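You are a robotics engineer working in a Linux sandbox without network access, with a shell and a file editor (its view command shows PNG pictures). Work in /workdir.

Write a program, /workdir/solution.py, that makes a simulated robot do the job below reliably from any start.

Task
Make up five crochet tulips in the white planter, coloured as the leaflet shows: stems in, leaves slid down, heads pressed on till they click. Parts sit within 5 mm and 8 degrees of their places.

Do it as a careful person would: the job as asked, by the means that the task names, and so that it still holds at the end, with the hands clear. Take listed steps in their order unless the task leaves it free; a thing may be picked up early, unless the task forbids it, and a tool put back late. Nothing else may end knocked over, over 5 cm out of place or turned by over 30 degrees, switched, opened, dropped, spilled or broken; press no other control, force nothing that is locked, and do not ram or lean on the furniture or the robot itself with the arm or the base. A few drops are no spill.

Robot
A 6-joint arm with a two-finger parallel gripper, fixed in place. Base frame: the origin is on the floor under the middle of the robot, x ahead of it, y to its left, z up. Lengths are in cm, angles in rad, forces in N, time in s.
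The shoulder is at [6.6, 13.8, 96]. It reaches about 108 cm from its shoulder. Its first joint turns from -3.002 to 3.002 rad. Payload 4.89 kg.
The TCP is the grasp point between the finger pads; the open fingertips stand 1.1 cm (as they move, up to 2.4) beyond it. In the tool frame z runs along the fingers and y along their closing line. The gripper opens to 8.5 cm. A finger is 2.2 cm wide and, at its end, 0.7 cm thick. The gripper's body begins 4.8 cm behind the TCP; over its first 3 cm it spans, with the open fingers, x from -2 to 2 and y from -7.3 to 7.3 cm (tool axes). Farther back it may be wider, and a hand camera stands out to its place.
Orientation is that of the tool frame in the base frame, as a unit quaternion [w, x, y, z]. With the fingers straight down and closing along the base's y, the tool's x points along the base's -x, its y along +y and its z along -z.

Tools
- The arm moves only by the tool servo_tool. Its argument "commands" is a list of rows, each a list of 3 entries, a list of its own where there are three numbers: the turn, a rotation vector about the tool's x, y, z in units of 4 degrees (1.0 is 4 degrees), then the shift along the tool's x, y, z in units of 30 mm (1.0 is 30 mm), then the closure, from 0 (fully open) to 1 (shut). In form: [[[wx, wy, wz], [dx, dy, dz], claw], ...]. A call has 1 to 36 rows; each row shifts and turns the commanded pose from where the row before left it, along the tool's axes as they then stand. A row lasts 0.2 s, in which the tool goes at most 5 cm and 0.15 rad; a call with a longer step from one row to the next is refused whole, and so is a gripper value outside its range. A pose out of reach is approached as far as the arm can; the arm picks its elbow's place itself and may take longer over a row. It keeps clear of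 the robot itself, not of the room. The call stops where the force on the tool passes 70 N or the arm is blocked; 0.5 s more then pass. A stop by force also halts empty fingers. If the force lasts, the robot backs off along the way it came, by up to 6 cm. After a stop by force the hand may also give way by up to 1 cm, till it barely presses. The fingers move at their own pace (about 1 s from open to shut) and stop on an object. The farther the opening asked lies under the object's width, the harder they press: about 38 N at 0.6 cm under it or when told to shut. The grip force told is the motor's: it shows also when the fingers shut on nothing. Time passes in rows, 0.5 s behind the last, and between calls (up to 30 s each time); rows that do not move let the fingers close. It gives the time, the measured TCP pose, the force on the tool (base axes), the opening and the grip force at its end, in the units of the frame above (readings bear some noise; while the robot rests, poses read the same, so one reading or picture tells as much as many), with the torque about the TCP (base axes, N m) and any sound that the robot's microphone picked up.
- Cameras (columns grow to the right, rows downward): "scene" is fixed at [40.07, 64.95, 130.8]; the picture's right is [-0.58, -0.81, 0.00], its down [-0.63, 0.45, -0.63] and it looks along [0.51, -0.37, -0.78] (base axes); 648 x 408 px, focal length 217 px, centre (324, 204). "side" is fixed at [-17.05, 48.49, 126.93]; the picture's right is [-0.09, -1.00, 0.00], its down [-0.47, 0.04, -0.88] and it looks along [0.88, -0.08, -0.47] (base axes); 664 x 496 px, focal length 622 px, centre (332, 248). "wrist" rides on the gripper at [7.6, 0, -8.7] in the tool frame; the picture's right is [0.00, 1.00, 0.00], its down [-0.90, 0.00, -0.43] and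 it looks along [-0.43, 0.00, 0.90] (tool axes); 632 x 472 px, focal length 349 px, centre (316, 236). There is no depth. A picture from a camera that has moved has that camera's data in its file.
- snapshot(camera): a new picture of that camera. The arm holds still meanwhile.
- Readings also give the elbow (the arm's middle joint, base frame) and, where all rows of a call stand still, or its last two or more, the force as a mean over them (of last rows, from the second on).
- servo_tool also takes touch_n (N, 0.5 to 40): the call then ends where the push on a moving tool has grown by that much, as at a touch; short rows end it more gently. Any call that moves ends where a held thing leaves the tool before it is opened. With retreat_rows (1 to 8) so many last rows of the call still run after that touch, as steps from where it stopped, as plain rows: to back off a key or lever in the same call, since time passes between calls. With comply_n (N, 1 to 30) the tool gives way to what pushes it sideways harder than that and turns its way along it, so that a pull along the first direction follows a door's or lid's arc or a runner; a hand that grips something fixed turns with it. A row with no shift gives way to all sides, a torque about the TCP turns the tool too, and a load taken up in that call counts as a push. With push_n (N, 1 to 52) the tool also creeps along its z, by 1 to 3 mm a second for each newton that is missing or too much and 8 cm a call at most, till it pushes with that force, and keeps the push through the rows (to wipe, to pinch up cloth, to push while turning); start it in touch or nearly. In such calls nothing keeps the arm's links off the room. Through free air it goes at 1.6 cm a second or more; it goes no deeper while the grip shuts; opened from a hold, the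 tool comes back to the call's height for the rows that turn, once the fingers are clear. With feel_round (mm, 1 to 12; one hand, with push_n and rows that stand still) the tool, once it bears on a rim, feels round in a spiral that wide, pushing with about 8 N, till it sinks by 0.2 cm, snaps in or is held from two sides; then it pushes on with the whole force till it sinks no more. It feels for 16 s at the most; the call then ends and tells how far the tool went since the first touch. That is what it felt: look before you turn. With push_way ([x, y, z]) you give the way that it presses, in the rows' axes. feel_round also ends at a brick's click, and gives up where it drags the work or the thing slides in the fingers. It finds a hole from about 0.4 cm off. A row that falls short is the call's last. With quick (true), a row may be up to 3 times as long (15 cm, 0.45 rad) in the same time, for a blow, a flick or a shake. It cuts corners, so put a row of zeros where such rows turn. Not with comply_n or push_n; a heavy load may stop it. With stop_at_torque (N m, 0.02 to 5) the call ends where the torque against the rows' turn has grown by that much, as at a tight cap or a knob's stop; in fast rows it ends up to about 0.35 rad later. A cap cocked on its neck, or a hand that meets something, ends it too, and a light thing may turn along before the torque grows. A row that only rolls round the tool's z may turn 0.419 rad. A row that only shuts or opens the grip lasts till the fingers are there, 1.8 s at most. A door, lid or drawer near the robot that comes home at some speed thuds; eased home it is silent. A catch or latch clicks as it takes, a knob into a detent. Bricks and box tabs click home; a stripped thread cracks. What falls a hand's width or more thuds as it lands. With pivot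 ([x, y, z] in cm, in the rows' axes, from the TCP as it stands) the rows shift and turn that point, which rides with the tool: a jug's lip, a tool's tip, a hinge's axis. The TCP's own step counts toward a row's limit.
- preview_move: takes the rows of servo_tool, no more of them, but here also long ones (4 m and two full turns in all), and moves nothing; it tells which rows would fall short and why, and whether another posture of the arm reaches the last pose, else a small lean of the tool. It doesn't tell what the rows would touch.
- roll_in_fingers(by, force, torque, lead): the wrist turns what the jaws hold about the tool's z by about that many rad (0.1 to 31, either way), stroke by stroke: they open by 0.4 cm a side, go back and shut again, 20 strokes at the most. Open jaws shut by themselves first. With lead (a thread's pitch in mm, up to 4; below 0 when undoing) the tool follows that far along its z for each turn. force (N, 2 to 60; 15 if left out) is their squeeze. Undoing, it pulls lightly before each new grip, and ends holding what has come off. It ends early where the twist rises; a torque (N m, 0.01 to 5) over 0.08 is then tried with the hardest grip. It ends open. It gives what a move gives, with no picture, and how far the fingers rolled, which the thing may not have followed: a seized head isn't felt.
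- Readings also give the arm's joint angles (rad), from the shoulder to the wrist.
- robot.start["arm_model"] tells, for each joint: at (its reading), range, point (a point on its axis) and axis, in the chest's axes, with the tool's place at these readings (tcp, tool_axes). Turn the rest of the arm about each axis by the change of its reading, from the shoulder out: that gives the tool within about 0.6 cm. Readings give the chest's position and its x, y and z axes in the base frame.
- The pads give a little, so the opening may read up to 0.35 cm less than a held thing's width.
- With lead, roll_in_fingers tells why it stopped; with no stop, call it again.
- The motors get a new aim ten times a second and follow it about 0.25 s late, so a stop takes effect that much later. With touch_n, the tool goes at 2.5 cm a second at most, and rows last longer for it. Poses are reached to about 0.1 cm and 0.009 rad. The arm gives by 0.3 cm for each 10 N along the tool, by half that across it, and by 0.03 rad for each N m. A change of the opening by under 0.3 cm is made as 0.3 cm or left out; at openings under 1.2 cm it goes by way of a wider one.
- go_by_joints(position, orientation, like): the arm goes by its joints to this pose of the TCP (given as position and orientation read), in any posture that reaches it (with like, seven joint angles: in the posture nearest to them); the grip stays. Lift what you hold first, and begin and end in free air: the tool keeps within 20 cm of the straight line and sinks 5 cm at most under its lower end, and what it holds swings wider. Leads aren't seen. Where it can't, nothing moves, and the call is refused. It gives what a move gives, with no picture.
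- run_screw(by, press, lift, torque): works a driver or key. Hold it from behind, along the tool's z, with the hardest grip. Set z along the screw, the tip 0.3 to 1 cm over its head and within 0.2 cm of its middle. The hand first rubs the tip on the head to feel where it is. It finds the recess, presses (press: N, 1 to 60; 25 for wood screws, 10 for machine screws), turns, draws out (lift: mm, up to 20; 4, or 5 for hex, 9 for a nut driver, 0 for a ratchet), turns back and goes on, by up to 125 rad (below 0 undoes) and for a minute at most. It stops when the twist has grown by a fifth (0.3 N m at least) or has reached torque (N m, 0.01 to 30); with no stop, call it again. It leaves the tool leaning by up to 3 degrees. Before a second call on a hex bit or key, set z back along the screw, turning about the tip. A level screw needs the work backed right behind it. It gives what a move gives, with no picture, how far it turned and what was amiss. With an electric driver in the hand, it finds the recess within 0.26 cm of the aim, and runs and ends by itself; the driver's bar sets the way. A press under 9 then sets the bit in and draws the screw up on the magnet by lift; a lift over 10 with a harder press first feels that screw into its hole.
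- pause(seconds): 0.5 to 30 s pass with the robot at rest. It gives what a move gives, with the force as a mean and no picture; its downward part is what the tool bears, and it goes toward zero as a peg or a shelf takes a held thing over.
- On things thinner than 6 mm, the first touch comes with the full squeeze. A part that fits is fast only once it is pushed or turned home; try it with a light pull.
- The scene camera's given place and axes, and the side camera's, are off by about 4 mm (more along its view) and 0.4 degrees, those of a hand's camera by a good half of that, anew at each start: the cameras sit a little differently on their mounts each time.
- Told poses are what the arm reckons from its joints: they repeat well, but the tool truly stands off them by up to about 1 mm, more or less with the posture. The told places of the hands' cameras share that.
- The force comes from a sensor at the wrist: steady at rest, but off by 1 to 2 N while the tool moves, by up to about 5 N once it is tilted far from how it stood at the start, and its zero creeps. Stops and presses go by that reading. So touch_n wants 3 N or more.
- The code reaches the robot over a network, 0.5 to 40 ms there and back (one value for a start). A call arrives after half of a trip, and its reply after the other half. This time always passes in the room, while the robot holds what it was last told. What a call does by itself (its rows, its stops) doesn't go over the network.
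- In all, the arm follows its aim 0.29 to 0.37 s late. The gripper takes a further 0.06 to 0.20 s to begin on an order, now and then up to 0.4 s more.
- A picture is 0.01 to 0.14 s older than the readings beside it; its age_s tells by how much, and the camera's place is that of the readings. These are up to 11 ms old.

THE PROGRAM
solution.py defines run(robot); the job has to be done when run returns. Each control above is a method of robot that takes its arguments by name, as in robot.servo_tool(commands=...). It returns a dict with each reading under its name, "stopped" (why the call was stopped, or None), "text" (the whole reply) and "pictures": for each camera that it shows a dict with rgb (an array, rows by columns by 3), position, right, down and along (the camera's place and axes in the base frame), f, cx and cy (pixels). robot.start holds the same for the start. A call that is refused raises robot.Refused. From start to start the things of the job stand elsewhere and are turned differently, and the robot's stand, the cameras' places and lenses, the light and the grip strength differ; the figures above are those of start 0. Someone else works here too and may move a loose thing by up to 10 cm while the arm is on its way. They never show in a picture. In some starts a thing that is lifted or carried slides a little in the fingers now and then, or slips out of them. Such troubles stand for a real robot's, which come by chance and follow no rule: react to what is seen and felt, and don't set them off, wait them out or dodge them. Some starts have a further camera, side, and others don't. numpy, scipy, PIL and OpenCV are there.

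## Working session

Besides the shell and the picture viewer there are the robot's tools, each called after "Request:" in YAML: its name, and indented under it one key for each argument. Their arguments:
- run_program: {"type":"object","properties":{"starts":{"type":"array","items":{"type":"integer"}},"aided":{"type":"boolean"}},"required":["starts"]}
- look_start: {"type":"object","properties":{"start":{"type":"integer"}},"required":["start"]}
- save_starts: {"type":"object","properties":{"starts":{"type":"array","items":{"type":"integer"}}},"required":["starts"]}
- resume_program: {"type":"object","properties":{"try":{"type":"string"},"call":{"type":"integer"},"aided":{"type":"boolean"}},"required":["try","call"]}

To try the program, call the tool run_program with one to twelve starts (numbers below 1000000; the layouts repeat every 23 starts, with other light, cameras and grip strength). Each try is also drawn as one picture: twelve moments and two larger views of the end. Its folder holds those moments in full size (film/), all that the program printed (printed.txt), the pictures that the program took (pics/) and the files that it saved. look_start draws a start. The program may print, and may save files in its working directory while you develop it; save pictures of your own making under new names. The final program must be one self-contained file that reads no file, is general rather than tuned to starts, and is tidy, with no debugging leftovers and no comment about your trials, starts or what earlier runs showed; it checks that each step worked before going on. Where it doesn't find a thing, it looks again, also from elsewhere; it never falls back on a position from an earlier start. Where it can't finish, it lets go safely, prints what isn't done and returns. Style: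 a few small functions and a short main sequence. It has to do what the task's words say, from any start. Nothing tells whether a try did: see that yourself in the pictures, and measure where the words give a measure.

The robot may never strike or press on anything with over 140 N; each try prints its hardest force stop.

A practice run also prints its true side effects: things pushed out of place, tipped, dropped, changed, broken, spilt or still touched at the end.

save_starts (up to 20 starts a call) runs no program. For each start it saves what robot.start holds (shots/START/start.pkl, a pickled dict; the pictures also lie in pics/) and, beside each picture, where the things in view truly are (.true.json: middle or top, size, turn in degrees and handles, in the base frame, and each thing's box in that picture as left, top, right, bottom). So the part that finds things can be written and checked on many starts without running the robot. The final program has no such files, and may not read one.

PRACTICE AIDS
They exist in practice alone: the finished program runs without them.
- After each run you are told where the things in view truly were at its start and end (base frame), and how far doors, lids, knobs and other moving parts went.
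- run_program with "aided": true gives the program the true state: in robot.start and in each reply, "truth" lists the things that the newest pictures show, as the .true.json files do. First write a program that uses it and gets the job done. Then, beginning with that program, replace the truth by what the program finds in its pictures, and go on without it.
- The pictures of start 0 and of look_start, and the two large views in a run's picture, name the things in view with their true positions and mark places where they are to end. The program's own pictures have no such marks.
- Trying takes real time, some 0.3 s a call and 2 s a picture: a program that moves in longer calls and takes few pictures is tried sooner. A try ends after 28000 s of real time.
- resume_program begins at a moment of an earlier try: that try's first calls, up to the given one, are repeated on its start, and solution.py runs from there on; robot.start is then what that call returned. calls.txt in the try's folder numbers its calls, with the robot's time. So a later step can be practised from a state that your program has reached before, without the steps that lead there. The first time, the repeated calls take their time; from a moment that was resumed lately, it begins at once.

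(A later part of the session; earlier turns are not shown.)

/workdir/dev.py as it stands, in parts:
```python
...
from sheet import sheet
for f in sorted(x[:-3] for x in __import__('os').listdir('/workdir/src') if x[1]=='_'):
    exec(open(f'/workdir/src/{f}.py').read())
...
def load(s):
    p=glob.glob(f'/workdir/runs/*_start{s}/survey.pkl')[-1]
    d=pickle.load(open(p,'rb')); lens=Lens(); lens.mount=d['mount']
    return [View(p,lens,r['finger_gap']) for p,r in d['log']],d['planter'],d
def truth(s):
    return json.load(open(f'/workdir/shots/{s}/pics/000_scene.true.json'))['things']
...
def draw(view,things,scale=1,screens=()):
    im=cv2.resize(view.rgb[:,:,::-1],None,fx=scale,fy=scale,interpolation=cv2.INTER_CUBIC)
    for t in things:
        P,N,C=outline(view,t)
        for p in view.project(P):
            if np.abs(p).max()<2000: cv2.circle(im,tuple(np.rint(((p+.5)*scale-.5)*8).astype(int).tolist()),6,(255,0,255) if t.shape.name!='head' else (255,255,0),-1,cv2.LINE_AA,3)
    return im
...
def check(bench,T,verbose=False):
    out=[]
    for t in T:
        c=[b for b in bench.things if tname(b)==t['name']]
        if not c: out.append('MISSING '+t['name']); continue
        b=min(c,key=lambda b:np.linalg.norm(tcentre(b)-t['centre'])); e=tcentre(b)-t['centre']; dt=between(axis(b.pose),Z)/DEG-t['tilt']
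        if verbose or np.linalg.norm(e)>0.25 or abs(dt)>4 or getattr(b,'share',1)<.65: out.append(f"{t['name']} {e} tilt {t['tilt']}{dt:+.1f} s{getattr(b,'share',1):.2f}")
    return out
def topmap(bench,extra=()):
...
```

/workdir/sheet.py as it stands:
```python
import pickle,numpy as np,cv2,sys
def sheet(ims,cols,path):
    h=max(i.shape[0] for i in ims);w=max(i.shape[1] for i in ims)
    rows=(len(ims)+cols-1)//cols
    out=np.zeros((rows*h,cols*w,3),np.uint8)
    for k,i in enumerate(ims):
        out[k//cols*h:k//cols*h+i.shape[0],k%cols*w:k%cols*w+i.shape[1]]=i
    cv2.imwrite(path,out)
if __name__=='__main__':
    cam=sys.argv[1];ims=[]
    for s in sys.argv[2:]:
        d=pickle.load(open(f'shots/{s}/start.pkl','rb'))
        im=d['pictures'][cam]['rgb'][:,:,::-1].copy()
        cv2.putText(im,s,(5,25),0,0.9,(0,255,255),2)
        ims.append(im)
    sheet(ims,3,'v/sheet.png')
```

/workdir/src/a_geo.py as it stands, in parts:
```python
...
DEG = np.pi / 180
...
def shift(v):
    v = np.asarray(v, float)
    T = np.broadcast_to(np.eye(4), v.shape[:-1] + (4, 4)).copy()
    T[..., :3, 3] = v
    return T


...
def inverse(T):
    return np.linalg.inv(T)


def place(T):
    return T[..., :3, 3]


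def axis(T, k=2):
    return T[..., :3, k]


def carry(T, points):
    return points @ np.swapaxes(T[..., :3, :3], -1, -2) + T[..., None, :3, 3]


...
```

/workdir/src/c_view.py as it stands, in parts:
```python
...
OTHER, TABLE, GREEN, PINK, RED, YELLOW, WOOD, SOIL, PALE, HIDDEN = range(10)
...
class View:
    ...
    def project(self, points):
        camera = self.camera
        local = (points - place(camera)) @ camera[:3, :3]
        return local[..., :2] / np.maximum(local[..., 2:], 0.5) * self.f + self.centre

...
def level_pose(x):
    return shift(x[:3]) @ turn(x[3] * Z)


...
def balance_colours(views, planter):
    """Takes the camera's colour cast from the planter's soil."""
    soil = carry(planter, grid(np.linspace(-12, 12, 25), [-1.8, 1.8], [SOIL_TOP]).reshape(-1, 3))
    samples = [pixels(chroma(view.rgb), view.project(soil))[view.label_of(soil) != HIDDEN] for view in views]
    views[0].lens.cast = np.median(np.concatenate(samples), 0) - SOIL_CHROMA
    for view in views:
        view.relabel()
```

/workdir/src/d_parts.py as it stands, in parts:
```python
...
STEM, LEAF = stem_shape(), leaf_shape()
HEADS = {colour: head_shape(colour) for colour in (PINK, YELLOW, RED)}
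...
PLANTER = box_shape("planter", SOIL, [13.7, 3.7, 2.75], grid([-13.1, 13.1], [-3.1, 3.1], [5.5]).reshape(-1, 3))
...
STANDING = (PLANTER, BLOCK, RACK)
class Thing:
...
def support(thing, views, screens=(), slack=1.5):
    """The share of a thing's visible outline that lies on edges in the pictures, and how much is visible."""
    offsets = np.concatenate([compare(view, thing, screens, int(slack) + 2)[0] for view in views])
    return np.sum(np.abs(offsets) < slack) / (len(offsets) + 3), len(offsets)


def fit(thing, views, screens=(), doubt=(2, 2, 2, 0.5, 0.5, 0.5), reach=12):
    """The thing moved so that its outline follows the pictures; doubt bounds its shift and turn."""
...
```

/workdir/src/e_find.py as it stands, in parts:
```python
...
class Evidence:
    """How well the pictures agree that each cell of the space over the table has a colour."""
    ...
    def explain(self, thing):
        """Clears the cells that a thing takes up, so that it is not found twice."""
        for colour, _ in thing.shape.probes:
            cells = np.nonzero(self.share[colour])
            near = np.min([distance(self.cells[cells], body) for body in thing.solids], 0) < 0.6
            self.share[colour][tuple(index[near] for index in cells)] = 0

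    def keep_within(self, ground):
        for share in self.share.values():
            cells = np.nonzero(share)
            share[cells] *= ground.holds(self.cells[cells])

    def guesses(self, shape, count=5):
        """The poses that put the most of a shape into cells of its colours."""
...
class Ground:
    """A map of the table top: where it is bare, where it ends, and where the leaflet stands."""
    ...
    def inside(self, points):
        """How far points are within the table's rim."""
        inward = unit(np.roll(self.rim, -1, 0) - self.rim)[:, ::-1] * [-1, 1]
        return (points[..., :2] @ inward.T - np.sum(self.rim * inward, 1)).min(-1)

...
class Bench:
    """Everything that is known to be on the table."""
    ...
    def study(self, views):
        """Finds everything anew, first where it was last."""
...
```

```bash
cd /workdir; sed -i "s/if x\[1\]=='_'/if x[1]=='_'/; s/p=glob.glob(f'\/workdir\/runs\/\*_start{s}\/survey.pkl')\[-1\]/p=sorted(glob.glob(f'\/workdir\/runs\/*_start{s}\/survey.pkl'))[-1]/" dev.py
cat > t3.py <<'E'
from dev import *
ims=[]
for s in map(int,sys.argv[1:]):
    V,pl,d=load(s); balance_colours(V,pl); t=time.time()
    b=Bench(Thing(PLANTER,pl)); b.study(V)
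    print(s,round(time.time()-t,1),len(b.things),np.array([t.share for t in b.things if t.shape in STANDING]),check(b,truth(s)),flush=True)
    im=topmap(b); cv2.putText(im,str(s),(3,20),0,.7,(0,255,255),2); cv2.imwrite(f'v/map{s}.png',im)
    pickle.dump(([(t.shape.name,t.shape.colour,t.pose) for t in b.things],b.fixed,b.ground.__dict__),open(f'v/bench{s}.pkl','wb'))
E
export OMP_NUM_THREADS=1 OPENBLAS_NUM_THREADS=1; (python t3.py $(seq 0 11) > v/1.txt 2>&1 & python t3.py $(seq 12 22) > v/2.txt 2>&1; wait); cat v/1.txt v/2.txt; python -c "
from sheet import *
sheet([cv2.imread(f'v/map{s}.png') for s in range(23)],5,'v/a.png')"
```

```text
0 8.0 19 [0.97 0.6  0.69 0.66] []
1 8.0 19 [0.97 0.65 0.58 0.55] []
2 8.6 19 [0.95 0.64 0.6  0.61] []
3 7.1 19 [0.96 0.63 0.65 0.62] []
4 6.7 18 [0.97 0.51 0.75 0.69] ['leaf pair [4.27 8.53 0.  ] tilt 0+0.7 s0.82']
5 8.7 19 [0.97 0.55 0.82 0.7 ] ['leaf pair [0.15 0.09 0.26] tilt 0+0.7 s0.83']
6 7.5 19 [0.96 0.63 0.75 0.66] []
7 6.0 19 [0.97 0.68 0.72 0.71] []
8 6.2 19 [0.98 0.64 0.71 0.57] []
9 7.9 19 [0.98 0.53 0.67 0.73] []
10 6.7 19 [0.96 0.62 0.61 0.56] []
11 8.5 19 [0.95 0.64 0.73 0.62] []
12 7.3 19 [0.97 0.68 0.75 0.68] []
13 8.2 19 [0.95 0.55 0.68 0.56] ['tulip stem [ 0.06 -0.   -0.02] tilt 0+0.2 s0.63', 'tulip stem [ 0.01  0.   -0.05] tilt 0+0.1 s0.64']
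14 7.4 19 [0.96 0.52 0.8  0.78] []
15 10.2 18 [0.95 0.64 0.56 0.72] ['yellow tulip head [15.27 25.97 -1.94] tilt 0+89.9 s0.87']
16 6.6 19 [0.96 0.7  0.65 0.58] []
17 9.3 19 [0.96 0.6  0.59 0.56] []
18 8.2 19 [0.96 0.55 0.73 0.58] []
19 9.2 19 [0.96 0.55 0.76 0.67] ['tulip stem [ 0.15  0.11 -0.27] tilt 0+0.3 s0.67']
20 6.7 19 [0.94 0.63 0.74 0.68] []
Traceback (most recent call last):
  File "/workdir/t3.py", line 4, in <module>
    V,pl,d=load(s); balance_colours(V,pl); t=time.time()
           ~~~~^^^
  File "/workdir/dev.py", line 7, in load
    p=sorted(glob.glob(f'/workdir/runs/*_start{s}/survey.pkl'))[-1]
      ~~~~~~~~~~~~~~~~~~~~~~~~~~~~~~~~~~~~~~~~~~~~~~~~~~~~~~~~~^^^^
IndexError: list index out of range[ WARN:0@0.032] global loadsave.cpp:275 findDecoder imread_('v/map21.png'): can't open/read file: check file path/integrity
[ WARN:0@0.032] global loadsave.cpp:275 findDecoder imread_('v/map22.png'): can't open/read file: check file path/integrity
Traceback (most recent call last):
  File "<string>", line 3, in <module>
    sheet([cv2.imread(f'v/map{s}.png') for s in range(23)],5,'v/a.png')
    ~~~~~^^^^^^^^^^^^^^^^^^^^^^^^^^^^^^^^^^^^^^^^^^^^^^^^^^^^^^^^^^^^^^
  File "/workdir/sheet.py", line 3, in sheet
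    h=max(i.shape[0] for i in ims);w=max(i.shape[1] for i in ims)
  File "/workdir/sheet.py", line 3, in <genexpr>
    h=max(i.shape[0] for i in ims);w=max(i.shape[1] for i in ims)
          ^^^^^^^
AttributeError: 'NoneType' object has no attribute 'shape'
```

View /workdir/v/a.png

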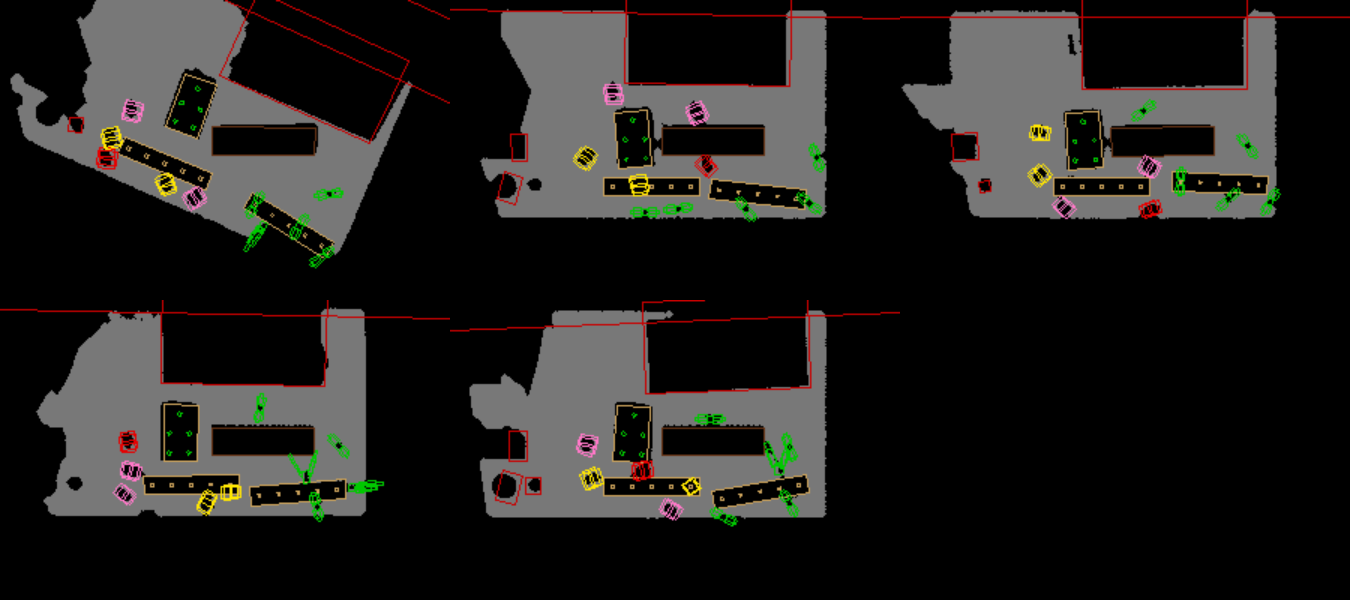

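```bash
cd /workdir; tail -3 runs/013_start21/calls.txt | cut -c1-900; cat > t4.py <<'E'
from dev import *
ims=[]
for s,name,idx in ((4,'leaf pair',-1),(15,'yellow tulip head',0)):
    V,pl,d=load(s); balance_colours(V,pl)
    tr=[t for t in truth(s) if t['name']==name][idx]; print(tr, carry(inverse(pl),np.array([tr['centre']])))
    sh=LEAF if s==4 else HEADS[YELLOW]
    t=fit(Thing(sh,level_pose([*tr['centre'][:2],tr['foot_top_z'][0],tr['yaw']*DEG])),V); print(place(t.pose),axis(t.pose),support(t,V))
    ev=Evidence(V,Thing(PLANTER,pl)); g=Ground(V,Thing(PLANTER,pl)); print('inside',g.inside(t.middle))
    if s==15:
        ev.keep_within(g); ev.explain(Thing(sh,shift([67.8,-28.6,73.4])))
        for G in ev.guesses(sh):
            f=fit(G,V); print(G.middle,axis(G.pose),f.middle,axis(f.pose),support(f,V))
    for v in V:
        u=v.project(t.middle).astype(int)
        if 0<u[0]<632 and 0<u[1]<472:
            ims.append(np.pad(draw(v,[t],2),((200,200),(200,200),(0,0)))[u[1]*2+100:u[1]*2+300,u[0]*2+100:u[0]*2+300])
sheet(ims,8,'v/a.png')
E
python t4.py
```

```text
21 46.3 s servo_tool
22 46.3 s snapshot
23 47.6 s servo_tool
{'name': 'leaf pair', 'centre': [81.1, 4.3, 78.1], 'size': [7.2, 2.3, 8.3], 'yaw': -85.0, 'tilt': 0, 'foot_top_z': [74.0, 82.3], 'box': [331, 121, 345, 147]} [[ 28.47 -21.27   4.17]]
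[81.12  4.19 73.81] [-0.    0.01  1.  ] (np.float64(0.8969072164948454), 94)
inside -0.5659013184232577
{'name': 'yellow tulip head', 'centre': [52.5, -54.6, 77.8], 'size': [3.6, 3.6, 4.9], 'yaw': -180.0, 'tilt': 0, 'foot_top_z': [75.4, 80.3], 'box': [410, 250, 426, 265]} [[ -5.9  -11.99   3.85]]
[ 52.52 -54.71  75.45] [-0.01  0.04  1.  ] (np.float64(0.8318965517241379), 229)
inside 8.308953084007868
[ 65.68 -36.1   82.95] [0. 0. 1.] [ 64.02 -36.7   83.14] [-0.9  -0.22  0.39] (np.float64(0.10126582278481013), 155)
[ 65.68 -36.1   82.95] [0. 0. 1.] [ 63.82 -36.33  83.11] [-0.92 -0.11  0.39] (np.float64(0.1568627450980392), 150)
[ 70.89 -38.89  79.35] [ 0.  0. -1.] [ 69.87 -38.64  80.33] [-0.07  0.3  -0.95] (np.float64(0.09482758620689655), 229)
[ 70.89 -38.89  79.35] [0. 0. 1.] [ 69.75 -39.01  80.33] [-0.19 -0.21  0.96] (np.float64(0.07692307692307693), 179)
[ 65.68 -36.1   80.55] [ 0.  0. -1.] [ 64.66 -36.35  81.75] [-0.32 -0.21 -0.92] (np.float64(0.11173184357541899), 176)
[ 65.68 -36.1   80.55] [0. 0. 1.] [ 64.29 -36.76  81.6 ] [ 0.16 -0.34  0.92] (np.float64(0.13071895424836602), 150)
[ 66.48 -30.09  78.15] [-0.2   0.63  0.75] [ 67.77 -28.68  75.86] [-0.11  0.99  0.01] (np.float64(0.874251497005988), 164)
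[ 66.48 -30.09  78.15] [0. 0. 1.] [ 67.78 -27.94  75.7 ] [-0.23 -0.7   0.68] (np.float64(0.49230769230769234), 127)
[ 65.68 -36.1   80.55] [0. 0. 1.] [ 64.79 -36.67  81.  ] [-0.04 -0.5   0.86] (np.float64(0.1360544217687075), 144)
[ 65.68 -36.1   80.55] [0. 0. 1.] [ 64.29 -36.76  81.6 ] [ 0.16 -0.34  0.92] (np.float64(0.13071895424836602), 150)
```

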